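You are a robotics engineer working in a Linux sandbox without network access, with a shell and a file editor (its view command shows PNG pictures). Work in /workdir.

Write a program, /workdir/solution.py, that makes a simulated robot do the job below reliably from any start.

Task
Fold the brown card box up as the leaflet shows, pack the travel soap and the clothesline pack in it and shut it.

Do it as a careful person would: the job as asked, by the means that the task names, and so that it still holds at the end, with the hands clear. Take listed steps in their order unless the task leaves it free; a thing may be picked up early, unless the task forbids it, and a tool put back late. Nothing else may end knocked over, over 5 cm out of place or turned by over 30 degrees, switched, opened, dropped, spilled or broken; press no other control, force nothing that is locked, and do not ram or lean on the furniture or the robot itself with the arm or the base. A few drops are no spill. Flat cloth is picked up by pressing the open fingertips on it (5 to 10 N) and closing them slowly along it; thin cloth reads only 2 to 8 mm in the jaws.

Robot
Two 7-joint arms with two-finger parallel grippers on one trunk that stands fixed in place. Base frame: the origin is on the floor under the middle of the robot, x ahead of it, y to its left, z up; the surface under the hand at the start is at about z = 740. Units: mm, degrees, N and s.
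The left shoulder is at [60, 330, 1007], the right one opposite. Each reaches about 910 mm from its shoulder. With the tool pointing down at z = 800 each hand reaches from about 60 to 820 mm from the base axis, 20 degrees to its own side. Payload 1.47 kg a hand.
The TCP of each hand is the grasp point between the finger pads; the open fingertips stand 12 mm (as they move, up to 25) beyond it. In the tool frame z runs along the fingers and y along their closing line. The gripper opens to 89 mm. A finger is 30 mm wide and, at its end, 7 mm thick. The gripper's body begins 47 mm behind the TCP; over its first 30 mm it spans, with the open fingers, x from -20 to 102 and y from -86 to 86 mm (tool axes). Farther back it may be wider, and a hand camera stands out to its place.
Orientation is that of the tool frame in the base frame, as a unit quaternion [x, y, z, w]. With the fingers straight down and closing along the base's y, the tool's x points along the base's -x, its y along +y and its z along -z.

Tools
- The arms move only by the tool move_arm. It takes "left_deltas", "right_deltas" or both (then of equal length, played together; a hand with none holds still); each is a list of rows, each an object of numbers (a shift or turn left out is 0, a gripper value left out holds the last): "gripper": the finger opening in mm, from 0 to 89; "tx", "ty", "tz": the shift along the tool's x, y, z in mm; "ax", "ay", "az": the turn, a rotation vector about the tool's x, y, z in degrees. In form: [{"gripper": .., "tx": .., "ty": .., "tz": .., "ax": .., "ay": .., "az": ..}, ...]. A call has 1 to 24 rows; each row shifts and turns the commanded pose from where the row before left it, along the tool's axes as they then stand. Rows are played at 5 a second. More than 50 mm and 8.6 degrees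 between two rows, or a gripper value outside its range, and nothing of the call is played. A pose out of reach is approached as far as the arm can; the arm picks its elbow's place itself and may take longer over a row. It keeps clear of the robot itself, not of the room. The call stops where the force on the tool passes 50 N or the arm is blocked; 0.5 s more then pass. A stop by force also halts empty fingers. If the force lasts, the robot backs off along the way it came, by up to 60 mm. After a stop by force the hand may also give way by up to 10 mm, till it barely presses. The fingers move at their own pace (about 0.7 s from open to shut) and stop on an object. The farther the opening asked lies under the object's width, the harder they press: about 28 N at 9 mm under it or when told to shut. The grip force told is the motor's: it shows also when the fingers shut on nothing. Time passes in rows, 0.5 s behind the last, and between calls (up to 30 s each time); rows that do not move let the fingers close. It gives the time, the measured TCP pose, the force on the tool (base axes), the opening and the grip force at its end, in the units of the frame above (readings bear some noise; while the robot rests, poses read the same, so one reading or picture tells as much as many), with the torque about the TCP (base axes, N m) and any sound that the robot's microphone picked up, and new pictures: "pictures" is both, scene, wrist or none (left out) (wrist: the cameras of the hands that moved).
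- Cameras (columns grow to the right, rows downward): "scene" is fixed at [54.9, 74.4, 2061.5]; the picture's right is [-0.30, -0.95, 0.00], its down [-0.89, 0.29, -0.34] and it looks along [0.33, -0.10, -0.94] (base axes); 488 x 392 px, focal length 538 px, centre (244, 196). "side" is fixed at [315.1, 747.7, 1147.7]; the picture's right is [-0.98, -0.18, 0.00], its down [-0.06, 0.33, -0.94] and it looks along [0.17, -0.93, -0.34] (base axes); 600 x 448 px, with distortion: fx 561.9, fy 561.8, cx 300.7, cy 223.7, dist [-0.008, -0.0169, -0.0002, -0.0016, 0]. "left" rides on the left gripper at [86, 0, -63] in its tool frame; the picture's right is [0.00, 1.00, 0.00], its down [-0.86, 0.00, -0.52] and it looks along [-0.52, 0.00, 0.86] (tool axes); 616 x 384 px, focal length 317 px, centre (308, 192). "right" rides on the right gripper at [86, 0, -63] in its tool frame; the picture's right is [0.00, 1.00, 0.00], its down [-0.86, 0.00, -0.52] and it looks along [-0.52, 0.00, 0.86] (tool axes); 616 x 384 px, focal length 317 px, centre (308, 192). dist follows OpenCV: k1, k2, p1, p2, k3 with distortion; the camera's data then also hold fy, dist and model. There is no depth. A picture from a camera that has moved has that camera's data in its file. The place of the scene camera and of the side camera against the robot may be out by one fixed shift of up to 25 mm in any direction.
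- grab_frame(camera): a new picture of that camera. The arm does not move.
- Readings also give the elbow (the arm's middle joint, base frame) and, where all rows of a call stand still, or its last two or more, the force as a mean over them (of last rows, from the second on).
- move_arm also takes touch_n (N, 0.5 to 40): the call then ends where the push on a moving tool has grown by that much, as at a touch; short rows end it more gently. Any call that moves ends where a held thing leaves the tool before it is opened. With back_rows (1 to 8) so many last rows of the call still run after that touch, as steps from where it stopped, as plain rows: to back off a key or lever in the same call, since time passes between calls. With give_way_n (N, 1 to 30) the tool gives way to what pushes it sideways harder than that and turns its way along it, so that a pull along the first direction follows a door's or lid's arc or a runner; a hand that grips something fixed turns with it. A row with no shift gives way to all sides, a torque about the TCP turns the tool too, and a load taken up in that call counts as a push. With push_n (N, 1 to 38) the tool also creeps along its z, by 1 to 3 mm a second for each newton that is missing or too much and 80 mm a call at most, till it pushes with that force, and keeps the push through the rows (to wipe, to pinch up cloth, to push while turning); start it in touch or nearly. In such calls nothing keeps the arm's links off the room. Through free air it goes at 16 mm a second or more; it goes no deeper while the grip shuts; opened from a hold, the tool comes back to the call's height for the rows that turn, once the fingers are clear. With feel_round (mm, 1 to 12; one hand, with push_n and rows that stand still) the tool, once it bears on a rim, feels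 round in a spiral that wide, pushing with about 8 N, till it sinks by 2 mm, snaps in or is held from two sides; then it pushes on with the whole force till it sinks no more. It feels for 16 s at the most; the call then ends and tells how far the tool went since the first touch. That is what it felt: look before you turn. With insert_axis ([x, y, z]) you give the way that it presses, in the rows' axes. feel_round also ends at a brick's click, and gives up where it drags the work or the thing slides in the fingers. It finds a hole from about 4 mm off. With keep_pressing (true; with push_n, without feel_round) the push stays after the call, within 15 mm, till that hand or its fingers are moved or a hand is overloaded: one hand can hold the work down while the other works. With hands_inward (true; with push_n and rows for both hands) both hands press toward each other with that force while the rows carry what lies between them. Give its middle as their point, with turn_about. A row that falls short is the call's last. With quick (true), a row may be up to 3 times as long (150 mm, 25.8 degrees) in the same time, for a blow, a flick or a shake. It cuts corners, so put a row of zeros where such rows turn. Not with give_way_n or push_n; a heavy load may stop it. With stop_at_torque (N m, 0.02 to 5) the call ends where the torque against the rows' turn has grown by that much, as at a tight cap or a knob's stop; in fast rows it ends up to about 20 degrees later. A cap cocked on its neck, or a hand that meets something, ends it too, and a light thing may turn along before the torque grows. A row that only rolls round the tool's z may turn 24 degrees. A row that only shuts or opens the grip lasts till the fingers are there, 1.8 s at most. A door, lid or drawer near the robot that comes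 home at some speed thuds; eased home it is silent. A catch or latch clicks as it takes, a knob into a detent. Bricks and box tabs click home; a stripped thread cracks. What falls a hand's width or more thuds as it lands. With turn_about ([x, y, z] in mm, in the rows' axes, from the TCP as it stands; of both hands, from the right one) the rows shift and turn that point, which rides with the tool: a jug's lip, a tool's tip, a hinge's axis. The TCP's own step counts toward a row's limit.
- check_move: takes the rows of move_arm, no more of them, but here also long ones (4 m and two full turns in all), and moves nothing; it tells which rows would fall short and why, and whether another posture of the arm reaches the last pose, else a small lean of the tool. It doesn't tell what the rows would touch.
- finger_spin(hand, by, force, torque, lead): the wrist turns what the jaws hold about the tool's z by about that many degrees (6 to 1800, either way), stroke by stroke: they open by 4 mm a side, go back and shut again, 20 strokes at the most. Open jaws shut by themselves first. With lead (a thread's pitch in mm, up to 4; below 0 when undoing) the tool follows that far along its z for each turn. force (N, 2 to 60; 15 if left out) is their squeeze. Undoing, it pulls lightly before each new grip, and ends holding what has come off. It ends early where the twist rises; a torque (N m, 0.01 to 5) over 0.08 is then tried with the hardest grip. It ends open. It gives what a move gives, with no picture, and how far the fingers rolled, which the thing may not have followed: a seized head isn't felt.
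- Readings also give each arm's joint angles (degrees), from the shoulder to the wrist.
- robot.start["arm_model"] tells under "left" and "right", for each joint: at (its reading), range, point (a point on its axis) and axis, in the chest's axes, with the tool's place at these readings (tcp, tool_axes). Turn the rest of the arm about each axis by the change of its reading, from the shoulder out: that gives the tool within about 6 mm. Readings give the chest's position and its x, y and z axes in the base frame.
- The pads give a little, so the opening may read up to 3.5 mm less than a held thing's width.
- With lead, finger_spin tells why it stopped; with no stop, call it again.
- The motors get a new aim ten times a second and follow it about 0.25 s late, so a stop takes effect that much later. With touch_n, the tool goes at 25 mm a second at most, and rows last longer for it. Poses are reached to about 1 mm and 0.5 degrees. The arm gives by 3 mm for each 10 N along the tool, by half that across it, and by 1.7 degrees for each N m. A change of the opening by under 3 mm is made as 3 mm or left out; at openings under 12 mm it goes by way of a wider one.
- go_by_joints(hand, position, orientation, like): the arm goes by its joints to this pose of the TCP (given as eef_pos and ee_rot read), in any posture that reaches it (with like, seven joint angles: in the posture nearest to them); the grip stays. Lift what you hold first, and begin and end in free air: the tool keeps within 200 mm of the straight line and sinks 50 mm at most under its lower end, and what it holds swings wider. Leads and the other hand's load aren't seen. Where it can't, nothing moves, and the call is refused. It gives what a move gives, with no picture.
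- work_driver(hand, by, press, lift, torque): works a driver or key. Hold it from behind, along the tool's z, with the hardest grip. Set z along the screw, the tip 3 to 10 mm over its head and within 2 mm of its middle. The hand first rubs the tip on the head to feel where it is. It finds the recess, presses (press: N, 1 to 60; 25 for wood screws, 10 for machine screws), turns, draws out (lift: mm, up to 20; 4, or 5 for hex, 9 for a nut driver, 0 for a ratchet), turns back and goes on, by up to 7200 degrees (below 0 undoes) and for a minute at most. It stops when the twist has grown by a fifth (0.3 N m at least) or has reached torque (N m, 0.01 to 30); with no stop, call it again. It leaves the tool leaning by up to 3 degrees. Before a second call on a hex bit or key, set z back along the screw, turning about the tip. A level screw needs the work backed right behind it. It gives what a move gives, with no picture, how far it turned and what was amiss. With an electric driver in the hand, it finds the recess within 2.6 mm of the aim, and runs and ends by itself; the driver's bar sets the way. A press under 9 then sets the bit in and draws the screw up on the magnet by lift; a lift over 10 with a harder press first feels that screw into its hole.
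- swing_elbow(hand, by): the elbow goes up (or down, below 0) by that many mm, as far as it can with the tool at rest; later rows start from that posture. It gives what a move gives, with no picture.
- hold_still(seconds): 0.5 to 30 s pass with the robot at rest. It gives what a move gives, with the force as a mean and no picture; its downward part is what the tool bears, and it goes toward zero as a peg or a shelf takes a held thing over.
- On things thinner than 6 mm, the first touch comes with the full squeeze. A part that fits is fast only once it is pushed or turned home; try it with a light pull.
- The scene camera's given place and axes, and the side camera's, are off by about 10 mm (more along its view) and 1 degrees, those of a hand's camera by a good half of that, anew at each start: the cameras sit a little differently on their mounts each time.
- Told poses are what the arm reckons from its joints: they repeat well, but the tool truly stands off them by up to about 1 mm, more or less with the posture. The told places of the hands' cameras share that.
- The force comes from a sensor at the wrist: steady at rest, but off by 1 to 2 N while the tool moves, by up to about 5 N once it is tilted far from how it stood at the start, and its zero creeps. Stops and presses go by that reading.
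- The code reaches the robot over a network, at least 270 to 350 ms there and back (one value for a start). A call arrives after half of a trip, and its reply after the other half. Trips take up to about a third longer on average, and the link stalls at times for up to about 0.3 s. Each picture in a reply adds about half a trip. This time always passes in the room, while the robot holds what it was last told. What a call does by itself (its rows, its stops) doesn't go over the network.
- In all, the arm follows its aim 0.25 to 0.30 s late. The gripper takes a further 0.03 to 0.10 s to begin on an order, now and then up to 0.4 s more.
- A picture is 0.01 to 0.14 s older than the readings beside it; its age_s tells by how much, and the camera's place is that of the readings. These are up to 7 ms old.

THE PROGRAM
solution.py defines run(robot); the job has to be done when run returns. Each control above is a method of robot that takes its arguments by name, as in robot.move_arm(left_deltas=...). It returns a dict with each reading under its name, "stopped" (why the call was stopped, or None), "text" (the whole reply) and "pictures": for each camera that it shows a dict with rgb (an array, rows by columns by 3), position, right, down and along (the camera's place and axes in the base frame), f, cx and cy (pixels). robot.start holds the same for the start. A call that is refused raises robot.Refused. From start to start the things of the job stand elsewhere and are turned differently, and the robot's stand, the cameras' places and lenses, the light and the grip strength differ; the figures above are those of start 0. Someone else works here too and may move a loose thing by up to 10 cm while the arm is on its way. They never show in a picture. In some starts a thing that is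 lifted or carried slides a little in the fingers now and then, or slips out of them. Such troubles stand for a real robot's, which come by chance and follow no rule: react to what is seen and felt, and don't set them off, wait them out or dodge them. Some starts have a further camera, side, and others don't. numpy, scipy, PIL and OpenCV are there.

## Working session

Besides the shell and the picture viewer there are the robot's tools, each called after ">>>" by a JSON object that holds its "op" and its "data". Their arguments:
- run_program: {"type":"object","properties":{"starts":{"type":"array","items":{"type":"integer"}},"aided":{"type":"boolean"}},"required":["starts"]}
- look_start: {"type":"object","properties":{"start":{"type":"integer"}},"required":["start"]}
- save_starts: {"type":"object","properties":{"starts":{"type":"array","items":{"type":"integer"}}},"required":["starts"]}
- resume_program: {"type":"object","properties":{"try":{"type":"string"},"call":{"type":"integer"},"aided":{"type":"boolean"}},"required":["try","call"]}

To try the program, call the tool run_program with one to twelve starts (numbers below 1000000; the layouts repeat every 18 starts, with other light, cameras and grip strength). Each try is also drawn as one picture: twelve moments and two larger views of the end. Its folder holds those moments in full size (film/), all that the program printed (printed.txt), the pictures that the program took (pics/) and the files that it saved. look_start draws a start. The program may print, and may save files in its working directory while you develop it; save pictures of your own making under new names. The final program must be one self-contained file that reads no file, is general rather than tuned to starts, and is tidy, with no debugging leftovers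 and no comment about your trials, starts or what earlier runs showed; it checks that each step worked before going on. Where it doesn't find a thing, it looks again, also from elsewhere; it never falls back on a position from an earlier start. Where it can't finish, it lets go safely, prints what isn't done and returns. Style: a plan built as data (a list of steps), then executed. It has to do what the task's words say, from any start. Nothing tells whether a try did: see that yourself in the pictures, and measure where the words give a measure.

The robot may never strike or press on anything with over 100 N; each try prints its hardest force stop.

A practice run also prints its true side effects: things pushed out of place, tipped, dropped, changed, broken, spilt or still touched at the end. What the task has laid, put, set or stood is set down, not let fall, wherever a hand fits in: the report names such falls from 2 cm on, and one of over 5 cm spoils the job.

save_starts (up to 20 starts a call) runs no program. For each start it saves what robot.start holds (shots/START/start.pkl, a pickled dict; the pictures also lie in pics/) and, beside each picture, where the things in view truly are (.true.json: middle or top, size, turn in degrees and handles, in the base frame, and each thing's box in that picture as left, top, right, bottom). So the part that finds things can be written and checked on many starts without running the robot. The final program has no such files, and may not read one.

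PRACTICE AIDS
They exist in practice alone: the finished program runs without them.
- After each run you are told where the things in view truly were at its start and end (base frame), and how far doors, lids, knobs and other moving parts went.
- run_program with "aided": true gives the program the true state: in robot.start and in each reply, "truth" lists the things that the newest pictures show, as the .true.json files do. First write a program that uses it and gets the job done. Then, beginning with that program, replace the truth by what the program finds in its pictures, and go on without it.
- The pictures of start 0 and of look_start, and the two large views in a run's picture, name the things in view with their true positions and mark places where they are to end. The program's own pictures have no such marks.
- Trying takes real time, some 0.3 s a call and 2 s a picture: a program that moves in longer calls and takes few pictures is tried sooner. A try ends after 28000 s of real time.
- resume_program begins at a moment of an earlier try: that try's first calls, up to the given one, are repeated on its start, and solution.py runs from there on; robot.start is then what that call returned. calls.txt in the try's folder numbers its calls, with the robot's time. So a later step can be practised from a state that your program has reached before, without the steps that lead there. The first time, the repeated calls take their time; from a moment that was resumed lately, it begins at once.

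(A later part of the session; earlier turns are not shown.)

>>> {"op": "run_program", "data": {"starts": [32,36,30,64,25,14], "aided": true}}

```text
start 32: the program ran to its end; ended at 806 s after 307 calls; force stops 0; side effects: none; picture: runs/038_start32/film.png
truly, at the start (base frame, mm): brown card box middle [523.0, -153.0, 741.0], turned 172.0 degrees; travel soap middle [465.0, 140.0, 753.0], turned -90.0 degrees; brown card box inside top [523.0, -155.0, 743.0], turned 172.0 degrees; clothesline pack middle [555.0, 140.0, 753.0], turned -90.0 degrees; blue goods tray middle [510.0, 140.0, 746.0], turned -90.0 degrees; brown card box inner wall middle [548.0, 25.0, 741.0], turned to -0.0 degrees (shut 90.0, open 0.0); brown card box right side middle [414.0, -138.0, 741.0], turned to -0.0 degrees (shut 90.0, open 0.0); brown card box right front ear middle [430.0, -26.0, 741.0], turned to -0.0 degrees (shut 90.0, open 0.0); brown card box right back ear middle [398.0, -249.0, 741.0], turned to 0.0 degrees (shut 90.0, open 0.0); brown card box wall top middle [544.0, -6.0, 741.0], turned to -0.0 degrees (shut 90.0, open 0.0); brown card box front wall middle [539.0, -38.0, 741.0], turned to -0.0 degrees (shut 90.0, open 0.0); brown card box back wall middle [507.0, -268.0, 741.0], turned to -0.0 degrees (shut 90.0, open 0.0); brown card box right lid wing middle [393.0, -367.0, 741.0], turned to 0.0 degrees (shut 90.0, open 0.0); brown card box left front ear middle [648.0, -57.0, 741.0], turned to -0.0 degrees (shut 90.0, open 0.0); brown card box lid middle [492.0, -377.0, 741.0], turned to 0.0 degrees (shut 90.0, open 0.0); brown card box left side middle [633.0, -169.0, 741.0], turned to -0.0 degrees (shut 90.0, open 0.0)
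truly, at the end (base frame, mm): brown card box middle [504.0, -166.0, 742.0], turned -178.0 degrees; travel soap middle [466.0, 139.0, 753.0], turned -90.0 degrees; brown card box inside top [504.0, -168.0, 743.0], turned -178.0 degrees; clothesline pack middle [556.0, 139.0, 753.0], turned -90.0 degrees; brown card box left back ear middle [560.0, -249.0, 772.0], turned to 86.5 degrees (shut 90.0, open 0.0); brown card box right back ear middle [454.0, -253.0, 772.0], turned to 87.3 degrees (shut 90.0, open 0.0); brown card box left side middle [587.0, -163.0, 771.0], turned to 87.2 degrees (shut 90.0, open 0.0); brown card box right side middle [421.0, -169.0, 771.0], turned to 87.8 degrees (shut 90.0, open 0.0); brown card box wall top middle [499.0, -36.0, 783.0], turned to 41.6 degrees (shut 90.0, open 0.0); brown card box inner wall middle [500.0, -61.0, 799.0], turned to 70.6 degrees (shut 90.0, open 0.0); blue goods tray middle [511.0, 139.0, 746.0], turned -90.0 degrees; brown card box back wall middle [508.0, -282.0, 742.0], turned to 0.0 degrees (shut 90.0, open 0.0); brown card box left front ear middle [554.0, -79.0, 772.0], turned to 85.6 degrees (shut 90.0, open 0.0); brown card box right front ear middle [447.0, -83.0, 772.0], turned to 85.8 degrees (shut 90.0, open 0.0); brown card box front wall middle [500.0, -58.0, 761.0], turned to 40.9 degrees (shut 90.0, open 0.0); brown card box lid middle [512.0, -393.0, 741.0], turned to -0.0 degrees (shut 90.0, open 0.0)
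truly, parts that move: brown card box inner wall turns from 90 (shut) to 0 (open) degrees: -0 at the start, -0 to 120.7 on the way, 70.6 at the end; brown card box right side turns from 90 (shut) to 0 (open) degrees: -0 at the start, -0 to 146 on the way, 87.8 at the end; brown card box right front ear turns from 90 (shut) to 0 (open) degrees: -0 at the start, -27.1 to 149.7 on the way, 85.8 at the end; brown card box right back ear turns from 90 (shut) to 0 (open) degrees: 0 at the start, -27 to 150 on the way, 87.3 at the end; brown card box wall top turns from 90 (shut) to 0 (open) degrees: -0 at the start, -0.1 to 73.7 on the way, 41.6 at the end; brown card box front wall turns from 90 (shut) to 0 (open) degrees: -0 at the start, -0 to 90.6 on the way, 40.9 at the end; brown card box back wall turns from 90 (shut) to 0 (open) degrees: -0 at the start, -1.1 to 1.6 on the way, 0 at the end; brown card box right lid wing turns from 90 (shut) to 0 (open) degrees: 0 at the start, 0 to 0 on the way, 0 at the end
roll the front wall over the ears and press its tabs home: the tabs have not clicked home
roll the front wall over the ears and press its tabs home: the tabs have not clicked home
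roll the front wall over the ears and press its tabs home: the left hand met something on its way down
roll the front wall over the ears and press its tabs home: the left hand met something on its way down
Not done: roll the front wall over the ears and press its tabs home; fold the back wall up; hold the lid down with the left hand; fold the lid's right wing; fold the lid's left wing; fold the lid's flap; raise the back wall and the lid; pack the travel soap; pack the clothesline pack; see that the travel soap still lies in the box; shut the lid

start 36: the program ran to its end; ended at 961 s after 413 calls; force stops 0; side effects: none; picture: runs/038_start36/film.png
truly, at the start (base frame, mm): brown card box middle [532.0, -72.0, 741.0], turned 149.0 degrees; travel soap middle [462.0, 233.0, 753.0], turned -93.0 degrees; brown card box inside top [531.0, -74.0, 743.0], turned 149.0 degrees; clothesline pack middle [552.0, 228.0, 753.0], turned -93.0 degrees; brown card box back wall middle [472.0, -171.0, 741.0], turned to -0.0 degrees (shut 90.0, open 0.0); brown card box right back ear middle [379.0, -111.0, 741.0], turned to 0.0 degrees (shut 90.0, open 0.0); brown card box lid middle [414.0, -266.0, 741.0], turned to 0.0 degrees (shut 90.0, open 0.0); brown card box right lid wing middle [327.0, -217.0, 741.0], turned to 0.0 degrees (shut 90.0, open 0.0); brown card box right side middle [437.0, -15.0, 741.0], turned to -0.0 degrees (shut 90.0, open 0.0); blue goods tray middle [507.0, 231.0, 746.0], turned -93.0 degrees; brown card box left back ear middle [568.0, -226.0, 741.0], turned to 0.0 degrees (shut 90.0, open 0.0); brown card box left lid wing middle [498.0, -321.0, 741.0], turned to 0.0 degrees (shut 90.0, open 0.0); brown card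 box left side middle [626.0, -130.0, 741.0], turned to -0.0 degrees (shut 90.0, open 0.0); brown card box right front ear middle [495.0, 81.0, 741.0], turned to -0.0 degrees (shut 90.0, open 0.0); brown card box lid flap middle [359.0, -356.0, 741.0], turned to 0.0 degrees (shut 90.0, open 0.0); brown card box front wall middle [592.0, 27.0, 741.0], turned to -0.0 degrees (shut 90.0, open 0.0)
truly, at the end (base frame, mm): brown card box middle [484.0, -17.0, 741.0], turned 180.0 degrees; travel soap middle [485.0, -57.0, 751.0], turned 180.0 degrees; brown card box inside top [484.0, -18.0, 743.0], turned 180.0 degrees; clothesline pack middle [484.0, 10.0, 751.0], turned 180.0 degrees; brown card box wall top middle [484.0, 67.0, 800.0], turned to 84.3 degrees (shut 90.0, open 0.0); brown card box front wall middle [484.0, 70.0, 771.0], turned to 89.5 degrees (shut 90.0, open 0.0); brown card box lid flap middle [484.0, 59.0, 777.0], turned to 88.2 degrees (shut 90.0, open 0.0); brown card box inner wall middle [484.0, 63.0, 772.0], turned to 94.9 degrees (shut 90.0, open 0.0); brown card box right front ear middle [432.0, 67.0, 771.0], turned to 89.6 degrees (shut 90.0, open 0.0); brown card box left front ear middle [537.0, 67.0, 771.0], turned to 89.6 degrees (shut 90.0, open 0.0); blue goods tray middle [507.0, 231.0, 746.0], turned -93.0 degrees; brown card box lid middle [484.0, -24.0, 800.0], turned to 91.6 degrees (shut 90.0, open 0.0); brown card box left lid wing middle [560.0, -20.0, 778.0], turned to 93.4 degrees (shut 90.0, open 0.0); brown card box right lid wing middle [408.0, -20.0, 778.0], turned to 91.8 degrees (shut 90.0, open 0.0); brown card box right side middle [402.0, -16.0, 771.0], turned to 89.2 degrees (shut 90.0, open 0.0); brown card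 box left side middle [566.0, -17.0, 771.0], turned to 89.4 degrees (shut 90.0, open 0.0)
truly, parts that move: brown card box back wall turns from 90 (shut) to 0 (open) degrees: -0 at the start, -1.7 to 90.4 on the way, 87.8 at the end; brown card box right back ear turns from 90 (shut) to 0 (open) degrees: 0 at the start, -24 to 153 on the way, 89.4 at the end; brown card box lid turns from 90 (shut) to 0 (open) degrees: 0 at the start, -2.3 to 91.6 on the way, 91.6 at the end; brown card box right lid wing turns from 90 (shut) to 0 (open) degrees: 0 at the start, 0 to 156.1 on the way, 91.8 at the end; brown card box right side turns from 90 (shut) to 0 (open) degrees: -0 at the start, -0 to 144.9 on the way, 89.2 at the end; brown card box left back ear turns from 90 (shut) to 0 (open) degrees: 0 at the start, -25.3 to 148.7 on the way, 89.4 at the end; brown card box left lid wing turns from 90 (shut) to 0 (open) degrees: 0 at the start, 0 to 158.7 on the way, 93.4 at the end; brown card box left side turns from 90 (shut) to 0 (open) degrees: -0 at the start, -0 to 145.4 on the way, 89.4 at the end
The box is folded, packed and shut.

start 30: the program ran to its end; ended at 946 s after 411 calls; force stops 0; side effects: none; picture: runs/038_start30/film.png
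truly, at the start (base frame, mm): brown card box middle [445.0, -139.0, 741.0], turned 158.0 degrees; travel soap middle [460.0, 155.0, 753.0], turned -94.0 degrees; brown card box inside top [445.0, -141.0, 743.0], turned 158.0 degrees; clothesline pack middle [550.0, 149.0, 753.0], turned -94.0 degrees; brown card box back wall middle [401.0, -246.0, 741.0], turned to -0.0 degrees (shut 90.0, open 0.0); brown card box right side middle [343.0, -97.0, 741.0], turned to -0.0 degrees (shut 90.0, open 0.0); brown card box left side middle [548.0, -181.0, 741.0], turned to -0.0 degrees (shut 90.0, open 0.0); brown card box front wall middle [489.0, -32.0, 741.0], turned to -0.0 degrees (shut 90.0, open 0.0); brown card box right back ear middle [300.0, -201.0, 741.0], turned to 0.0 degrees (shut 90.0, open 0.0); brown card box left back ear middle [505.0, -285.0, 741.0], turned to 0.0 degrees (shut 90.0, open 0.0); brown card box wall top middle [502.0, -2.0, 741.0], turned to 0.0 degrees (shut 90.0, open 0.0); brown card box right front ear middle [386.0, 7.0, 741.0], turned to -0.0 degrees (shut 90.0, open 0.0); blue goods tray middle [505.0, 152.0, 746.0], turned -94.0 degrees; brown card box left front ear middle [590.0, -77.0, 741.0], turned to -0.0 degrees (shut 90.0, open 0.0); brown card box inner wall middle [514.0, 28.0, 741.0], turned to 0.0 degrees (shut 90.0, open 0.0); brown card box lid middle [360.0, -348.0, 741.0], turned to -0.0 degrees (shut 90.0, open 0.0)
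truly, at the end (base frame, mm): brown card box middle [486.0, -19.0, 741.0], turned -180.0 degrees; travel soap middle [486.0, -60.0, 751.0], turned -179.0 degrees; brown card box inside top [486.0, -21.0, 743.0], turned -180.0 degrees; clothesline pack middle [487.0, 6.0, 751.0], turned -179.0 degrees; brown card box wall top middle [486.0, 64.0, 800.0], turned to 82.8 degrees (shut 90.0, open 0.0); brown card box front wall middle [486.0, 68.0, 771.0], turned to 89.6 degrees (shut 90.0, open 0.0); brown card box lid flap middle [486.0, 57.0, 775.0], turned to 90.0 degrees (shut 90.0, open 0.0); blue goods tray middle [505.0, 152.0, 746.0], turned -94.0 degrees; brown card box inner wall middle [486.0, 60.0, 772.0], turned to 96.4 degrees (shut 90.0, open 0.0); brown card box left front ear middle [538.0, 64.0, 771.0], turned to 89.6 degrees (shut 90.0, open 0.0); brown card box right front ear middle [433.0, 64.0, 771.0], turned to 89.6 degrees (shut 90.0, open 0.0); brown card box lid middle [486.0, -24.0, 799.0], turned to 90.2 degrees (shut 90.0, open 0.0); brown card box left lid wing middle [562.0, -20.0, 777.0], turned to 93.8 degrees (shut 90.0, open 0.0); brown card box right lid wing middle [410.0, -21.0, 777.0], turned to 92.5 degrees (shut 90.0, open 0.0); brown card box left side middle [568.0, -19.0, 771.0], turned to 89.2 degrees (shut 90.0, open 0.0); brown card box right side middle [404.0, -20.0, 771.0], turned to 89.2 degrees (shut 90.0, open 0.0)
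truly, parts that move: brown card box back wall turns from 90 (shut) to 0 (open) degrees: -0 at the start, -1.2 to 90.4 on the way, 89.9 at the end; brown card box right side turns from 90 (shut) to 0 (open) degrees: -0 at the start, -0 to 146.7 on the way, 89.2 at the end; brown card box left side turns from 90 (shut) to 0 (open) degrees: -0 at the start, -0 to 143.8 on the way, 89.2 at the end; brown card box front wall turns from 90 (shut) to 0 (open) degrees: -0 at the start, -0 to 90.4 on the way, 89.6 at the end; brown card box right back ear turns from 90 (shut) to 0 (open) degrees: 0 at the start, -27.9 to 150.6 on the way, 89.6 at the end; brown card box left back ear turns from 90 (shut) to 0 (open) degrees: 0 at the start, -20.9 to 150.5 on the way, 89.6 at the end; brown card box wall top turns from 90 (shut) to 0 (open) degrees: 0 at the start, -0.1 to 86.7 on the way, 82.8 at the end; brown card box right front ear turns from 90 (shut) to 0 (open) degrees: -0 at the start, -27.9 to 149.8 on the way, 89.6 at the end
The box is folded, packed and shut.

start 64: the program ran to its end; ended at 963 s after 412 calls; force stops 0; side effects: none; picture: runs/038_start64/film.png
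truly, at the start (base frame, mm): brown card box middle [384.0, -176.0, 741.0], turned 159.0 degrees; travel soap middle [365.0, 140.0, 753.0], turned -90.0 degrees; brown card box inside top [384.0, -178.0, 743.0], turned 159.0 degrees; clothesline pack middle [455.0, 140.0, 753.0], turned -90.0 degrees; brown card box left back ear middle [447.0, -321.0, 741.0], turned to 0.0 degrees (shut 90.0, open 0.0); blue goods tray middle [410.0, 140.0, 746.0], turned -90.0 degrees; brown card box back wall middle [343.0, -284.0, 741.0], turned to -0.0 degrees (shut 90.0, open 0.0); brown card box left lid wing middle [395.0, -427.0, 741.0], turned to 0.0 degrees (shut 90.0, open 0.0); brown card box left side middle [488.0, -216.0, 741.0], turned to -0.0 degrees (shut 90.0, open 0.0); brown card box inner wall middle [449.0, -8.0, 741.0], turned to -0.0 degrees (shut 90.0, open 0.0); brown card box lid middle [303.0, -387.0, 741.0], turned to 0.0 degrees (shut 90.0, open 0.0); brown card box wall top middle [438.0, -38.0, 741.0], turned to -0.0 degrees (shut 90.0, open 0.0); brown card box front wall middle [426.0, -68.0, 741.0], turned to -0.0 degrees (shut 90.0, open 0.0); brown card box right back ear middle [241.0, -242.0, 741.0], turned to 0.0 degrees (shut 90.0, open 0.0); brown card box right front ear middle [322.0, -31.0, 741.0], turned to -0.0 degrees (shut 90.0, open 0.0); brown card box right lid wing middle [209.0, -355.0, 741.0], turned to 0.0 degrees (shut 90.0, open 0.0)
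truly, at the end (base frame, mm): brown card box middle [443.0, -31.0, 741.0], turned 180.0 degrees; travel soap middle [443.0, -73.0, 751.0], turned 180.0 degrees; brown card box inside top [443.0, -33.0, 743.0], turned 180.0 degrees; clothesline pack middle [444.0, -6.0, 751.0], turned 180.0 degrees; brown card box wall top middle [443.0, 52.0, 800.0], turned to 83.7 degrees (shut 90.0, open 0.0); brown card box front wall middle [443.0, 56.0, 771.0], turned to 89.5 degrees (shut 90.0, open 0.0); brown card box lid flap middle [443.0, 45.0, 776.0], turned to 89.1 degrees (shut 90.0, open 0.0); brown card box inner wall middle [443.0, 49.0, 772.0], turned to 95.6 degrees (shut 90.0, open 0.0); blue goods tray middle [410.0, 140.0, 746.0], turned -90.0 degrees; brown card box right front ear middle [391.0, 53.0, 771.0], turned to 89.6 degrees (shut 90.0, open 0.0); brown card box left front ear middle [496.0, 52.0, 771.0], turned to 89.6 degrees (shut 90.0, open 0.0); brown card box lid middle [443.0, -37.0, 800.0], turned to 90.9 degrees (shut 90.0, open 0.0); brown card box left lid wing middle [518.0, -34.0, 777.0], turned to 94.3 degrees (shut 90.0, open 0.0); brown card box right lid wing middle [366.0, -33.0, 777.0], turned to 92.3 degrees (shut 90.0, open 0.0); brown card box right side middle [361.0, -30.0, 771.0], turned to 89.2 degrees (shut 90.0, open 0.0); brown card box left side middle [524.0, -32.0, 771.0], turned to 89.2 degrees (shut 90.0, open 0.0)
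truly, parts that move: brown card box left back ear turns from 90 (shut) to 0 (open) degrees: 0 at the start, -26.7 to 148.6 on the way, 89.5 at the end; brown card box back wall turns from 90 (shut) to 0 (open) degrees: -0 at the start, -1.4 to 90.4 on the way, 88.9 at the end; brown card box left lid wing turns from 90 (shut) to 0 (open) degrees: 0 at the start, 0 to 160 on the way, 94.3 at the end; brown card box left side turns from 90 (shut) to 0 (open) degrees: -0 at the start, -0 to 145.9 on the way, 89.2 at the end; brown card box inner wall turns from 90 (shut) to 0 (open) degrees: -0 at the start, -0 to 107.2 on the way, 95.6 at the end; brown card box lid turns from 90 (shut) to 0 (open) degrees: 0 at the start, -2 to 90.9 on the way, 90.9 at the end; brown card box wall top turns from 90 (shut) to 0 (open) degrees: -0 at the start, -0.1 to 97.6 on the way, 83.7 at the end; brown card box front wall turns from 90 (shut) to 0 (open) degrees: -0 at the start, -0 to 90.8 on the way, 89.5 at the end
The box is folded, packed and shut.

start 25: the program ran to its end; ended at 763 s after 310 calls; force stops 0; side effects: none; picture: runs/038_start25/film.png
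truly, at the start (base frame, mm): brown card box middle [449.0, -111.0, 741.0], turned -161.0 degrees; travel soap middle [415.0, 240.0, 753.0], turned -90.0 degrees; brown card box inside top [450.0, -113.0, 743.0], turned -161.0 degrees; clothesline pack middle [505.0, 240.0, 753.0], turned -90.0 degrees; brown card box right side middle [345.0, -147.0, 741.0], turned to -0.0 degrees (shut 90.0, open 0.0); brown card box right front ear middle [308.0, -40.0, 741.0], turned to -0.0 degrees (shut 90.0, open 0.0); brown card box front wall middle [412.0, -1.0, 741.0], turned to -0.0 degrees (shut 90.0, open 0.0); brown card box right back ear middle [382.0, -253.0, 741.0], turned to 0.0 degrees (shut 90.0, open 0.0); brown card box wall top middle [401.0, 29.0, 741.0], turned to -0.0 degrees (shut 90.0, open 0.0); brown card box back wall middle [487.0, -220.0, 741.0], turned to -0.0 degrees (shut 90.0, open 0.0); brown card box inner wall middle [391.0, 59.0, 741.0], turned to -0.0 degrees (shut 90.0, open 0.0); brown card box left side middle [554.0, -75.0, 741.0], turned to -0.0 degrees (shut 90.0, open 0.0); brown card box left front ear middle [517.0, 31.0, 741.0], turned to -0.0 degrees (shut 90.0, open 0.0); blue goods tray middle [460.0, 240.0, 746.0], turned -90.0 degrees; brown card box left back ear middle [591.0, -182.0, 741.0], turned to 0.0 degrees (shut 90.0, open 0.0); brown card box right lid wing middle [430.0, -361.0, 741.0], turned to 0.0 degrees (shut 90.0, open 0.0)
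truly, at the end (base frame, mm): brown card box middle [467.0, -129.0, 742.0], turned -171.0 degrees; travel soap middle [415.0, 240.0, 753.0], turned -90.0 degrees; brown card box inside top [468.0, -130.0, 743.0], turned -171.0 degrees; clothesline pack middle [505.0, 240.0, 753.0], turned -90.0 degrees; brown card box inner wall middle [451.0, -26.0, 800.0], turned to 70.3 degrees (shut 90.0, open 0.0); brown card box wall top middle [447.0, -1.0, 784.0], turned to 42.1 degrees (shut 90.0, open 0.0); brown card box left front ear middle [507.0, -35.0, 772.0], turned to 84.8 degrees (shut 90.0, open 0.0); brown card box right front ear middle [401.0, -53.0, 771.0], turned to 86.4 degrees (shut 90.0, open 0.0); brown card box front wall middle [450.0, -22.0, 761.0], turned to 42.6 degrees (shut 90.0, open 0.0); brown card box left side middle [549.0, -115.0, 771.0], turned to 87.1 degrees (shut 90.0, open 0.0); brown card box right side middle [386.0, -142.0, 771.0], turned to 88.2 degrees (shut 90.0, open 0.0); brown card box left back ear middle [534.0, -204.0, 772.0], turned to 86.6 degrees (shut 90.0, open 0.0); brown card box right back ear middle [428.0, -220.0, 771.0], turned to 87.5 degrees (shut 90.0, open 0.0); brown card box lid flap middle [520.0, -456.0, 742.0], turned to 0.7 degrees (shut 90.0, open 0.0); brown card box lid middle [503.0, -352.0, 741.0], turned to 0.0 degrees (shut 90.0, open 0.0); brown card box back wall middle [486.0, -243.0, 742.0], turned to -0.1 degrees (shut 90.0, open 0.0)
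truly, parts that move: brown card box right side turns from 90 (shut) to 0 (open) degrees: -0 at the start, -0 to 146.7 on the way, 88.2 at the end; brown card box right front ear turns from 90 (shut) to 0 (open) degrees: -0 at the start, -27.9 to 150.1 on the way, 86.4 at the end; brown card box front wall turns from 90 (shut) to 0 (open) degrees: -0 at the start, -0 to 90.8 on the way, 42.6 at the end; brown card box right back ear turns from 90 (shut) to 0 (open) degrees: 0 at the start, -27.9 to 151.3 on the way, 87.5 at the end; brown card box wall top turns from 90 (shut) to 0 (open) degrees: -0 at the start, -0.1 to 73.2 on the way, 42.1 at the end; brown card box back wall turns from 90 (shut) to 0 (open) degrees: -0 at the start, -1.4 to 1.5 on the way, -0.1 at the end; brown card box inner wall turns from 90 (shut) to 0 (open) degrees: -0 at the start, -0 to 122.4 on the way, 70.3 at the end; brown card box left side turns from 90 (shut) to 0 (open) degrees: -0 at the start, -0 to 145 on the way, 87.1 at the end
roll the front wall over the ears and press its tabs home: the tabs have not clicked home
roll the front wall over the ears and press its tabs home: the tabs have not clicked home
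roll the front wall over the ears and press its tabs home: the left hand met something on its way down
roll the front wall over the ears and press its tabs home: the left hand met something on its way down
Not done: roll the front wall over the ears and press its tabs home; fold the back wall up; hold the lid down with the left hand; fold the lid's right wing; fold the lid's left wing; fold the lid's flap; raise the back wall and the lid; pack the travel soap; pack the clothesline pack; see that the travel soap still lies in the box; shut the lid

start 14: the program ran to its end; ended at 936 s after 403 calls; force stops 0; side effects: none; picture: runs/038_start14/film.png
truly, at the start (base frame, mm): brown card box middle [523.0, -153.0, 741.0], turned 172.0 degrees; travel soap middle [465.0, 140.0, 753.0], turned -90.0 degrees; brown card box inside top [523.0, -155.0, 743.0], turned 172.0 degrees; clothesline pack middle [555.0, 140.0, 753.0], turned -90.0 degrees; blue goods tray middle [510.0, 140.0, 746.0], turned -90.0 degrees; brown card box right side middle [414.0, -138.0, 741.0], turned to -0.0 degrees (shut 90.0, open 0.0); brown card box right back ear middle [398.0, -249.0, 741.0], turned to 0.0 degrees (shut 90.0, open 0.0); brown card box back wall middle [507.0, -268.0, 741.0], turned to -0.0 degrees (shut 90.0, open 0.0); brown card box right front ear middle [430.0, -26.0, 741.0], turned to -0.0 degrees (shut 90.0, open 0.0); brown card box right lid wing middle [392.0, -367.0, 741.0], turned to 0.0 degrees (shut 90.0, open 0.0); brown card box inner wall middle [548.0, 25.0, 741.0], turned to -0.0 degrees (shut 90.0, open 0.0); brown card box front wall middle [539.0, -39.0, 741.0], turned to -0.0 degrees (shut 90.0, open 0.0); brown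 card box lid middle [492.0, -377.0, 741.0], turned to 0.0 degrees (shut 90.0, open 0.0); brown card box wall top middle [544.0, -7.0, 741.0], turned to -0.0 degrees (shut 90.0, open 0.0); brown card box left side middle [633.0, -169.0, 741.0], turned to -0.0 degrees (shut 90.0, open 0.0); brown card box left back ear middle [617.0, -280.0, 741.0], turned to 0.0 degrees (shut 90.0, open 0.0)
truly, at the end (base frame, mm): brown card box middle [480.0, -26.0, 741.0], turned 180.0 degrees; travel soap middle [481.0, -68.0, 751.0], turned 180.0 degrees; brown card box inside top [480.0, -27.0, 743.0], turned 180.0 degrees; clothesline pack middle [482.0, -2.0, 751.0], turned 180.0 degrees; brown card box wall top middle [481.0, 58.0, 800.0], turned to 82.5 degrees (shut 90.0, open 0.0); brown card box front wall middle [481.0, 61.0, 771.0], turned to 89.6 degrees (shut 90.0, open 0.0); brown card box lid flap middle [481.0, 50.0, 776.0], turned to 87.8 degrees (shut 90.0, open 0.0); brown card box inner wall middle [481.0, 54.0, 772.0], turned to 96.7 degrees (shut 90.0, open 0.0); blue goods tray middle [510.0, 140.0, 746.0], turned -90.0 degrees; brown card box left front ear middle [533.0, 57.0, 771.0], turned to 89.6 degrees (shut 90.0, open 0.0); brown card box right front ear middle [429.0, 58.0, 771.0], turned to 89.6 degrees (shut 90.0, open 0.0); brown card box lid middle [480.0, -33.0, 800.0], turned to 92.0 degrees (shut 90.0, open 0.0); brown card box left lid wing middle [557.0, -30.0, 777.0], turned to 91.5 degrees (shut 90.0, open 0.0); brown card box right lid wing middle [404.0, -29.0, 777.0], turned to 91.6 degrees (shut 90.0, open 0.0); brown card box left side middle [562.0, -26.0, 771.0], turned to 89.3 degrees (shut 90.0, open 0.0); brown card box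 right side middle [398.0, -25.0, 771.0], turned to 89.3 degrees (shut 90.0, open 0.0)
truly, parts that move: brown card box right side turns from 90 (shut) to 0 (open) degrees: -0 at the start, -0 to 146.2 on the way, 89.3 at the end; brown card box right back ear turns from 90 (shut) to 0 (open) degrees: 0 at the start, -27.6 to 147.5 on the way, 89.4 at the end; brown card box back wall turns from 90 (shut) to 0 (open) degrees: -0 at the start, -0.9 to 90.4 on the way, 87.8 at the end; brown card box right front ear turns from 90 (shut) to 0 (open) degrees: -0 at the start, -27.6 to 150.9 on the way, 89.6 at the end; brown card box right lid wing turns from 90 (shut) to 0 (open) degrees: 0 at the start, 0 to 156.7 on the way, 91.6 at the end; brown card box inner wall turns from 90 (shut) to 0 (open) degrees: -0 at the start, -0 to 109.8 on the way, 96.7 at the end; brown card box front wall turns from 90 (shut) to 0 (open) degrees: -0 at the start, -0 to 90.5 on the way, 89.6 at the end; brown card box lid turns from 90 (shut) to 0 (open) degrees: 0 at the start, -2.3 to 92 on the way, 92 at the end
The box is folded, packed and shut.
```

```bash
cd /workdir; for r in 038_start32 038_start25; do echo "== $r"; grep -v "stops so far" runs/$r/trace.txt | awk '/^# ## fold the left front ear/{on=1} /^# ## fold the back/{on=0} on' | head -85 | sed -E 's/ +/ /g; s/\[ /[/g; s/ \]/]/g; s/q4=[0-9]+ q7=-?[0-9]+//; s/ box.*//; s/ d\[[^]]*\]//; s/H\[[^]]*\]//; s/rb.[0-9]+ lb.[0-9]+//' | cut -c1-130; done
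```

```text
== 038_start32
# ## fold the left front ear in | call 124 t 321 | R=84 L=87  rf=-13 lf=-11
125 move l [-133.9 -120.4 90.6] F[-0.2 -0.1 -0.4] w0.0   R=84 L=87  rf=-13 lf=-11
126 move ['touch_n'] l [-133.3 -120.9 20.1] F[-0.5 -0.3 0.] w0.0   R=84 L=87  rf=-13 lf=-11
127 move l [-34.1 -78.1 10.2] F[0.1 -0.6 0.3] w0.0   R=84 L=90  rf=-13 lf=115
128 move l [-52.1 -58.6 10.] F[0.6 -0.5 0.4] w0.0   R=84 L=83  rf=-13 lf=148
129 hold ['seconds']  R=84 L=83  rf=-13 lf=148
130 move l [-52.7 -119.6 10.5] F[-0.5 -0.1 0.] w0.0   R=84 L=83  rf=-13 lf=87
131 move l [-52.7 -120.4 80.] F[-0.3 -0.3 -0.3] w0.0   R=84 L=83  rf=-13 lf=87
132 move l [-52.2 -85.9 79.9] F[-0.1 0.1 -0.4] w0.0   R=84 L=83  rf=-13 lf=87
133 move l [-47.1 -83.7 60.1] F[1.7 -0.1 4.6] w0.0   R=84 L=85  rf=-13 lf=90
134 move l [-52.4 -85.5 79.8] F[-0.4 -0.2 -0.2] w0.0   R=84 L=86  rf=-13 lf=87
135 move l [-51.8 -85.2 199.9] F[0. -0.1 -0.2] w0.0   R=84 L=86  rf=-13 lf=87
136 move l [-0.2 -61.5 199.9] F[-0.5 -0.4 -0.2] w88.9   R=84 L=86  rf=-13 lf=87
137 grab ['camera']  R=84 L=86  rf=-13 lf=87
# fit[22] 491,-175,178.9 q=0.44 lf=88.1/87 L=86.7/86 0.8s
# ## fold the right front ear in | call 137 t 357 | R=84 L=86  rf=-13 lf=87
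138 move l [134.6 -121.3 90.2] F[-0.4 -0.2 0.3] w0.0   R=84 L=86  rf=-13 lf=87
139 move ['touch_n'] l [133.9 -120.8 19.5] F[0. 0. -0.4] w0.0   R=84 L=86  rf=-13 lf=87
140 move l [33.9 -77.2 9.2] F[0. -0.9 0.3] w0.0   R=91 L=86  rf=117 lf=87
141 move l [52.1 -57.6 10.3] F[-0.6 -0.2 0.3] w0.0   R=83 L=86  rf=150 lf=87
142 hold ['seconds']  R=83 L=86  rf=149 lf=87
143 move l [52.5 -119.2 9.9] F[-0.1 0.4 0.] w0.0   R=83 L=86  rf=87 lf=87
144 move l [52.5 -119.1 79.3] F[0.1 0.3 -0.1] w0.0   R=83 L=86  rf=87 lf=87
145 move l [52.1 -85.4 79.1] F[-0.4 -0.1 -0.4] w0.0   R=83 L=86  rf=87 lf=87
146 move l [46.1 -84.6 59.6] F[-1.8 0.2 3.8] w0.0   R=86 L=86  rf=89 lf=87
147 move l [52.1 -85.2 79.3] F[0.2 0.1 -0.5] w0.0   R=83 L=86  rf=87 lf=87
148 move l [52.2 -84.9 201.] F[-0.1 0.3 -0.4] w0.0   R=83 L=86  rf=87 lf=87
149 move l [-0.2 -60.5 201.7] F[0.2 0.2 -0.5] w88.5   R=83 L=86  rf=87 lf=87
150 grab ['camera']  R=83 L=86  rf=87 lf=87
# fit[23] 491,-175,179.0 q=0.43 rf=88.3/87 R=82.6/83 0.7s
# ## roll the front wall over the ears and press its tabs home | call 150 t 392 | R=83 L=86  rf=87 lf=87
151 move ['push_n', 'keep_pressing', 'insert_axis'] r [-0.9 39.3 3.5] F[0.9 2.1 30.3] w0.0  R=83 L=86  rf=87 lf=87
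152 move ['push_n', 'keep_pressing', 'insert_axis'] r [-0.9 39.3 3.5] F[0.1 3.4 30.1] w0.0  R=83 L=86  rf=87 lf=87
153 move l [1. -223.6 99.9] F[-0.1 0.1 -0.7] w0.0   R=83 L=86  rf=87 lf=87
154 move ['touch_n'] l [1.8 -223.6 24.7] F[0.4 0.1 0.3] w0.0   R=83 L=86  rf=87 lf=87
155 move l [1.9 -219.8 6.7] F[-0.1 0.2 0.2] w0.0   R=83 L=86  rf=87 lf=87
156 move l [0.9 -218.9 -0.2] F[2.8 -0.9 4.8] w0.0   R=83 L=86  rf=87 lf=87
157 move l [1. -206.8 -0.4] F[0.3 -3.2 5.3] w0.0   R=83 L=86  rf=87 lf=87
158 move l [1. -206.4 -0.3] F[0.4 -5.5 3.8] w0.0   R=83 L=86  rf=87 lf=87
159 move l [1. -206.2 -0.3] F[0.1 -7.9 4.4] w0.0   R=83 L=86  rf=87 lf=87
160 move l [1.1 -205.3 5.3] F[0.8 -7.8 0.4] w0.0   R=83 L=86  rf=87 lf=87 T=2 I=2
161 move l [1. -204.3 14.2] F[-0.6 -8.1 1.] w0.0   R=83 L=86  rf=87 lf=87 F=2 T=5 I=5
162 move l [1.1 -200.7 24.6] F[0.7 -9.2 1.6] w0.0   R=83 L=86  rf=87 lf=87 F=2 T=10 I=10
163 move l [1. -193. 37.1] F[-0.3 -8. 2.8] w0.0   R=83 L=86  rf=87 lf=87 T=21 I=16
164 move l [1.1 -178. 50.8] F[-0.9 -6. 4.1] w0.0   R=83 L=86  rf=87 lf=87 T=30 I=28
165 move l [2. -224. 2.3] F[0.5 0. 0.] w0.0   R=83 L=86  rf=87 lf=87 T=9 I=8
166 move l [1. -95.9 96.] F[-0.3 -1.5 1.7] w0.0   R=83 L=86  rf=87 lf=87 F=62 T=34 I=23
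167 move l [1. -51. 92.2] F[0.2 -1.8 0.8] w0.0   R=83 L=86  rf=92 lf=91 F=90 T=29 I=19
168 move l [-47.2 -80.3 116.] F[1.1 -0.9 1.6] w43.0   R=83 L=86  rf=92 lf=91 F=90 T=29 I=20
169 move l [-47.4 -76.3 104.7] F[-0.4 0.2 3.7] w49.7   R=83 L=86  rf=94 lf=92 F=90 T=39 I=26
170 move l [-47.4 -73.5 88.3] F[0.8 -0.3 3.4] w56.7   R=84 L=86  rf=97 lf=94 F=91 T=58 I=27
171 move l [-47.1 -67.8 75.6] F[-0. 0.8 4.7] w54.9   R=84 L=86  rf=96 lf=93 F=91 T=56 I=47
172 move l [-47.3 -66.5 62.9] F[-1.2 0.8 4.4] w47.2   R=85 L=86  rf=92 lf=92 F=90 T=58 I=67
173 move l [-47.3 -67.4 53.3] F[0.7 -0.1 7.] w43.0   R=86 L=86  rf=93 lf=93 F=90 T=58 I=83
174 move l [-46.1 -70.7 43.5] F[0.2 0. 2.3] w36.4   R=87 L=87  rf=90 lf=90 F=89 T=57 I=92
# >> 174 stopped in row 2 (left hand): the held thing left the tool; the commanded pose is now the measured one
175 move l [-46.5 -70.8 43.1] F[1.9 1.4 1.2] w36.4   R=87 L=87  rf=89 lf=89 F=88 T=56 I=92
176 move l [-48.3 -73.4 41.7] F[2.7 -0.5 3.1] w29.0   R=87 L=87  rf=90 lf=90 F=89 T=56 I=99
177 move l [-48.6 -75.5 41.5] F[-1. 2.1 0.] w25.2   R=87 L=87  rf=90 lf=90 F=89 T=56 I=104
178 move l [-47.9 -78.6 42.5] F[-0.9 1. -1.9] w18.9   R=87 L=87  rf=90 lf=90 F=90 T=57 I=111
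179 move l [-48.1 -81. 46.2] F[1.7 0.4 -3.] w14.0   R=88 L=88  rf=90 lf=90 F=90 T=55 I=117
180 move l [-48.1 -82.2 46.2] F[0.8 1. -3.9] w10.8   R=88 L=88  rf=90 lf=90 F=90 T=56 I=121
181 move l [-47.8 -83.2 45.9] F[-0.4 1. -4.2] w9.1   R=88 L=88  rf=90 lf=90 F=90 T=59 I=121
182 move l [-47.8 -83.1 45.9] F[5.3 -4.8 6.8] w9.1   R=88 L=88  rf=90 lf=90 F=90 T=59 I=120
183 move r [-0.7 39.8 22.9] F[-0. 0.3 0.1] w0.0  R=88 L=88  rf=90 lf=90 F=90 T=60 I=120
184 move r [0.6 27.5 89.6] F[-0.2 -0. 0.] w0.0  R=88 L=88  rf=90 lf=90 F=90 T=60 I=119
185 move r [58.3 109.5 89.6] F[-0. 0.1 0.3] w0.0  R=88 L=88  rf=90 lf=90 F=90 T=60 I=119
186 move r [58.4 109.9 90.] F[-0.9 1.3 -0.1] w0.0  R=88 L=88  rf=90 lf=90 F=90 T=60 I=119
187 move r [58.8 -82.6 84.6] F[-0.9 0.6 0.3] w0.0  R=88 L=88  rf=90 lf=90 F=90 T=60 I=119
188 move ['touch_n'] r [58. -81.9 70.] F[-0.4 -0. 0.] w0.0  R=88 L=88  rf=90 lf=90 F=90 T=60 I=119
189 move l [-49.9 -81.5 45.7] F[1.2 -0.4 4.4] w9.1  R=88 L=88  rf=90 lf=90 F=90 T=60 I=119
190 move r [58.8 -82.7 62.2] F[1.8 1.3 3.8] w0.0  R=88 L=88  rf=90 lf=90 F=90 T=60 I=119
191 move ['push_n', 'keep_pressing', 'insert_axis'] r [58.3 -83.4 61.] F[4.1 2.4 12.1] w0.0  R=88 L=88  rf=90 lf=90 F=90 T=61 I=11
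192 move l [-50.3 -81.3 46.4] F[-0.4 1.2 0.7] w16.8   R=88 L=88  rf=90 lf=90 F=90 T=64 I=109
193 move ['push_n', 'keep_pressing', 'insert_axis'] r [57.9 -83.7 59.8] F[-1.8 0.6 29.] w0.0  R=88 L=88  rf=90 lf=90 F=89 T=72 I=1
194 move r [57.6 -83.2 77.5] F[0.2 0.2 -0.2] w0.0  R=88 L=88  rf=90 lf=90 F=89 T=66 I=103
195 move l [-50.5 -82.2 45.2] F[0.5 -0.2 0.2] w9.1  R=88 L=88  rf=90 lf=90 F=90 T=66 I=114
196 move r [57.5 -81.6 61.6] F[1.6 1.1 4.4] w0.0  R=88 L=88  rf=90 lf=90 F=90 T=66 I=114
197 move ['push_n', 'keep_pressing', 'insert_axis'] r [57.3 -82.4 60.6] F[4.2 2.9 13.6] w0.0  R=88 L=88  rf=90 lf=90 F=90 T=66 I=1
198 move l [-49.3 -81.4 45.6] F[1.3 1.6 0.2] w16.8   R=88 L=88  rf=90 lf=90 F=89 T=72 I=101
199 move ['push_n', 'keep_pressing', 'insert_axis'] r [57.1 -82.9 59.6] F[-0.2 2. 30.1] w0.0  R=88 L=88  rf=90 lf=90 F=89 T=73 I=1
200 move r [57.5 -82.1 78.7] F[-0. 0.2 -0.2] w0.0  R=88 L=88  rf=90 lf=90 F=89 T=68 I=101
201 move l [-50.3 -81.9 45.3] F[0.4 0.2 0.] w9.1  R=88 L=88  rf=90 lf=90 F=90 T=68 I=112
202 move r [56.8 -82.2 61.2] F[1.5 0.8 4.5] w0.0  R=88 L=88  rf=90 lf=90 F=90 T=68 I=112
203 move ['push_n', 'keep_pressing', 'insert_axis'] r [56.7 -82.7 60.5] F[4. 3. 13.4] w0.0  R=88 L=88  rf=90 lf=90 F=90 T=69 I=111
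== 038_start25
# ## fold the left front ear in | call 123 t 299 | R=85 L=83  rf=-13 lf=-11
124 move l [-133.6 -120.4 89.7] F[0.4 -0.5 -0.3] w0.0   R=85 L=83  rf=-13 lf=-11
125 move ['touch_n'] l [-133.6 -119.6 20.4] F[0.4 0.2 0.3] w0.0   R=85 L=83  rf=-13 lf=-11
126 move l [-33.8 -77.5 9.6] F[0.4 -0.5 0.6] w0.0   R=85 L=89  rf=-13 lf=117
127 move l [-51.6 -57.5 10.1] F[0.9 0.1 0.5] w0.0   R=85 L=81  rf=-13 lf=149
128 hold ['seconds']  R=85 L=81  rf=-13 lf=149
129 move l [-53. -118.6 9.3] F[0. 0.1 0.3] w0.0   R=85 L=81  rf=-13 lf=87
130 move l [-52.1 -119.3 80.6] F[-0.2 0.2 -0.1] w0.0   R=85 L=81  rf=-13 lf=87
131 move l [-52. -85.2 80.] F[0.1 0.3 0.2] w0.0   R=85 L=81  rf=-13 lf=87
132 move l [-46.4 -83.3 61.2] F[3. -0.4 6.8] w0.0   R=85 L=83  rf=-13 lf=90
133 move l [-52. -85.8 80.3] F[-0.5 0. 0.] w0.0   R=85 L=82  rf=-13 lf=87
134 move l [-51.7 -85.9 200.6] F[-0.2 0. -0.1] w0.0   R=85 L=82  rf=-13 lf=87
135 move l [1.4 -59.8 200.1] F[-0.4 -0.4 -0.2] w88.8   R=85 L=82  rf=-13 lf=87
136 grab ['camera']  R=85 L=82  rf=-13 lf=87
# fit[22] 465,-149,183.9 q=0.45 lf=88.8/87 L=83.5/82 0.7s
# ## fold the right front ear in | call 136 t 332 | R=85 L=82  rf=-13 lf=87
137 move l [134.4 -121.3 90.4] F[-0.3 0.3 0.1] w0.0   R=85 L=82  rf=-13 lf=87
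138 move ['touch_n'] l [134.5 -120.4 19.9] F[0.2 -0.2 0.1] w0.0   R=85 L=82  rf=-13 lf=87
139 move l [34. -78. 10.2] F[-0.5 -0.9 0.3] w0.0   R=91 L=82  rf=117 lf=87
140 move l [52. -56.9 11.] F[-0.4 -0.6 0.] w0.0   R=84 L=82  rf=150 lf=87
141 hold ['seconds']  R=84 L=82  rf=149 lf=87
142 move l [53.3 -119.4 10.3] F[-0. -0.3 -0.2] w0.0   R=84 L=82  rf=87 lf=87
143 move l [53.6 -119.5 80.1] F[0.1 -0.3 -0.1] w0.0   R=84 L=82  rf=87 lf=87
144 move l [52.3 -85.2 79.5] F[0.1 -0.4 0.] w0.0   R=84 L=82  rf=87 lf=87
145 move l [46. -84.2 59.2] F[-1.6 -0.8 3.5] w0.0   R=87 L=82  rf=88 lf=87
146 move l [52. -84.8 79.5] F[-0. -0.2 0.] w0.0   R=85 L=82  rf=86 lf=87
147 move l [52.8 -85.5 200.6] F[0.4 -0.4 -0.4] w0.0   R=85 L=82  rf=86 lf=87
148 move l [0.5 -59.8 200.6] F[0.3 -0.4 0.3] w88.8   R=85 L=82  rf=86 lf=87
149 grab ['camera']  R=85 L=82  rf=86 lf=87
# fit[23] 465,-149,184.1 q=0.47 rf=86.8/86 R=84.6/85 0.8s
# ## roll the front wall over the ears and press its tabs home | call 149 t 366 | R=85 L=82  rf=86 lf=87
150 move ['push_n', 'keep_pressing', 'insert_axis'] r [-0.2 39.8 3.6] F[0.4 3.4 28.5] w0.0  R=85 L=82  rf=86 lf=87
151 move l [0.2 -224.9 100.3] F[0.1 -0.3 -0.1] w0.0   R=85 L=82  rf=86 lf=87
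152 move ['touch_n'] l [-0.1 -224.9 25.6] F[0.1 -0.2 0.] w0.0   R=85 L=82  rf=86 lf=87
153 move l [-0.8 -221. 8.8] F[0.2 -0.1 0.1] w0.0   R=85 L=82  rf=86 lf=87
154 move l [1. -218.8 -0.2] F[1.6 -1.8 6.8] w0.0   R=85 L=82  rf=86 lf=87
155 move l [1.1 -207.3 -0.2] F[0.3 -3.7 5.2] w0.0   R=85 L=82  rf=86 lf=87
156 move l [1.1 -207. -0.3] F[0.8 -7.5 5.2] w0.0   R=85 L=82  rf=86 lf=87
157 move l [1.2 -206.1 6.] F[-0.4 -6.9 -0.3] w0.0   R=85 L=82  rf=86 lf=87 T=2 I=2
158 move l [1.3 -204.8 14.4] F[-0.4 -8.9 0.2] w0.0   R=85 L=82  rf=86 lf=87 F=2 T=5 I=5
159 move l [1.3 -201.5 24.2] F[1.2 -9.8 1.3] w0.0   R=85 L=82  rf=86 lf=87 F=2 T=10 I=10
160 move l [1.3 -193.6 37.4] F[-0.9 -8.2 2.2] w0.0   R=85 L=82  rf=86 lf=87 T=21 I=16
161 move l [1.2 -178.2 51.] F[-1.1 -6.3 4.6] w0.0   R=85 L=82  rf=86 lf=87 T=29 I=31
162 move l [0.2 -224.9 3.5] F[-0.2 0.3 -0.2] w0.0   R=85 L=82  rf=86 lf=87 T=8 I=10
163 move l [0.3 -102.4 94.6] F[0.1 -1.5 1.8] w0.0   R=85 L=82  rf=86 lf=87 F=58 T=33 I=26
164 move l [-0. -51. 92.1] F[0.4 -1.9 0.5] w0.0   R=85 L=82  rf=92 lf=93 F=90 T=28 I=22
165 move l [-48. -80.4 116.] F[0.6 -0.6 1.1] w43.6   R=85 L=82  rf=92 lf=92 F=90 T=28 I=22
166 move l [-48.2 -76. 105.4] F[-0.1 0.2 3.3] w49.6   R=85 L=82  rf=92 lf=94 F=91 T=36 I=29
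167 move l [-48. -73.9 88.8] F[-0.2 -0.5 3.4] w56.8   R=85 L=83  rf=95 lf=97 F=91 T=54 I=31
168 move l [-47.9 -68.5 75.4] F[-0.2 0.9 4.1] w55.2   R=85 L=83  rf=94 lf=96 F=91 T=46 I=57
169 move l [-48. -66.5 62.5] F[-1.2 0.9 4.1] w46.8   R=85 L=84  rf=92 lf=93 F=90 T=43 I=82
170 move l [-48.1 -67.9 56.8] F[3.1 -2.3 13.2] w43.6   R=85 L=85  rf=93 lf=93 F=91 T=43 I=94
171 move l [-48.1 -70.1 51.6] F[3.1 -3.5 14.1] w39.2   R=86 L=86  rf=92 lf=92 F=90 T=44 I=104
172 move l [-48.4 -72.9 50.5] F[5.7 -6.7 16.7] w33.6   R=86 L=86  rf=91 lf=91 F=90 T=48 I=108
173 move l [-49.4 -76.4 45.1] F[0.3 -3.1 6.2] w23.2   R=87 L=87  rf=90 lf=90 F=90 T=49 I=112
174 move l [-49.5 -79.7 44.3] F[-2.1 -1.4 1.7] w16.8   R=87 L=87  rf=90 lf=90 F=90 T=50 I=118
175 move l [-48.9 -81.2 44.1] F[-3.6 1.6 -4.2] w13.6   R=87 L=87  rf=90 lf=90 F=90 T=52 I=122
176 move l [-48.1 -82.8 45.6] F[-3.1 1.8 -4.8] w10.8   R=88 L=88  rf=90 lf=90 F=90 T=54 I=122
177 move l [-47.7 -83.9 45.6] F[-0. -1.9 -5.9] w9.2   R=88 L=88  rf=90 lf=90 F=90 T=59 I=120
178 move l [-47.8 -83.8 45.6] F[5.9 -7.1 5.9] w9.2   R=88 L=88  rf=90 lf=90 F=90 T=59 I=120
179 move r [0.2 39.6 22.7] F[-0.1 -0.3 0.7] w0.0  R=88 L=88  rf=90 lf=90 F=90 T=60 I=120
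180 move r [1.3 27.7 90.1] F[0.1 -0.1 0.4] w0.0  R=88 L=88  rf=90 lf=90 F=90 T=60 I=120
181 move r [57.2 109.9 90.2] F[0.1 -0.2 0.4] w0.0  R=88 L=88  rf=90 lf=90 F=90 T=60 I=119
182 move r [57.6 110.4 89.1] F[0.2 -0.3 0.6] w0.0  R=88 L=88  rf=90 lf=90 F=90 T=60 I=119
183 move r [58.9 -82.1 85.1] F[0.2 -0.1 0.5] w0.0  R=88 L=88  rf=90 lf=90 F=90 T=61 I=119
184 move ['touch_n'] r [58.7 -81.4 70.5] F[0. 0. 0.3] w0.0  R=88 L=88  rf=90 lf=90 F=90 T=61 I=119
185 move l [-49.7 -80.8 45.4] F[0.2 -0.3 4.3] w9.2  R=88 L=88  rf=90 lf=90 F=90 T=61 I=119
186 move r [58.6 -82. 62.1] F[2.4 1.2 4.7] w0.0  R=88 L=88  rf=90 lf=90 F=90 T=61 I=119
187 move ['push_n', 'keep_pressing', 'insert_axis'] r [58.8 -82.7 61.5] F[3.5 2.2 12.6] w0.0  R=88 L=88  rf=90 lf=90 F=90 T=61 I=1
188 move l [-50.1 -80.8 46.1] F[-0.4 1.5 0.7] w16.4   R=88 L=88  rf=90 lf=90 F=90 T=63 I=109
189 move ['push_n', 'keep_pressing', 'insert_axis'] r [58.3 -83.1 60.] F[-0.8 1.9 30.] w0.0  R=88 L=88  rf=90 lf=90 F=89 T=72 I=10
190 move r [58.3 -81.5 77.5] F[0. 0. -0.2] w0.0  R=88 L=88  rf=90 lf=90 F=89 T=66 I=103
191 move l [-50.4 -81.6 45.4] F[0.3 -0. -0.4] w9.2  R=88 L=88  rf=90 lf=90 F=90 T=66 I=114
192 move r [57.7 -82.5 62.] F[1.9 0.8 3.4] w0.0  R=88 L=88  rf=90 lf=90 F=90 T=66 I=114
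193 move ['push_n', 'keep_pressing', 'insert_axis'] r [57.7 -82.9 61.1] F[3.3 2.9 12.4] w0.0  R=88 L=88  rf=90 lf=90 F=90 T=66 I=1
194 move l [-49.5 -80.4 45.6] F[0.8 1.7 0.1] w16.0   R=88 L=88  rf=90 lf=90 F=89 T=72 I=100
195 move ['push_n', 'keep_pressing', 'insert_axis'] r [57.1 -83.8 60.1] F[-1.9 2. 27.7] w0.0  R=88 L=88  rf=90 lf=90 F=89 T=73 I=1
196 move r [57.4 -82.5 76.2] F[0.1 -0.2 -0.4] w0.0  R=88 L=88  rf=90 lf=90 F=89 T=68 I=102
197 move l [-50.2 -81.5 45.2] F[-0. -0.1 0.1] w9.2  R=88 L=88  rf=90 lf=90 F=90 T=67 I=113
198 move r [57.5 -82.8 61.8] F[1.1 0.6 2.8] w0.0  R=88 L=88  rf=90 lf=90 F=90 T=67 I=113
199 move ['push_n', 'keep_pressing', 'insert_axis'] r [57.5 -83. 60.6] F[4.3 2.2 12.3] w0.0  R=88 L=88  rf=90 lf=90 F=90 T=68 I=11
200 move l [-49.7 -80.9 45.4] F[0.9 1.5 -0.1] w16.8   R=88 L=88  rf=90 lf=90 F=89 T=73 I=99
201 move ['push_n', 'keep_pressing', 'insert_axis'] r [56.8 -83.9 60.] F[-2.5 0.4 28.5] w0.0  R=88 L=88  rf=90 lf=90 F=89 T=73 I=9
202 move r [57.7 -83.3 76.8] F[0.3 -0.1 -0.3] w0.0  R=88 L=88  rf=90 lf=90 F=89 T=68 I=101
203 move r [58.3 110. 88.5] F[0.2 -0.1 -0.4] w0.0  R=88 L=88  rf=90 lf=90 F=89 T=65 I=106
```

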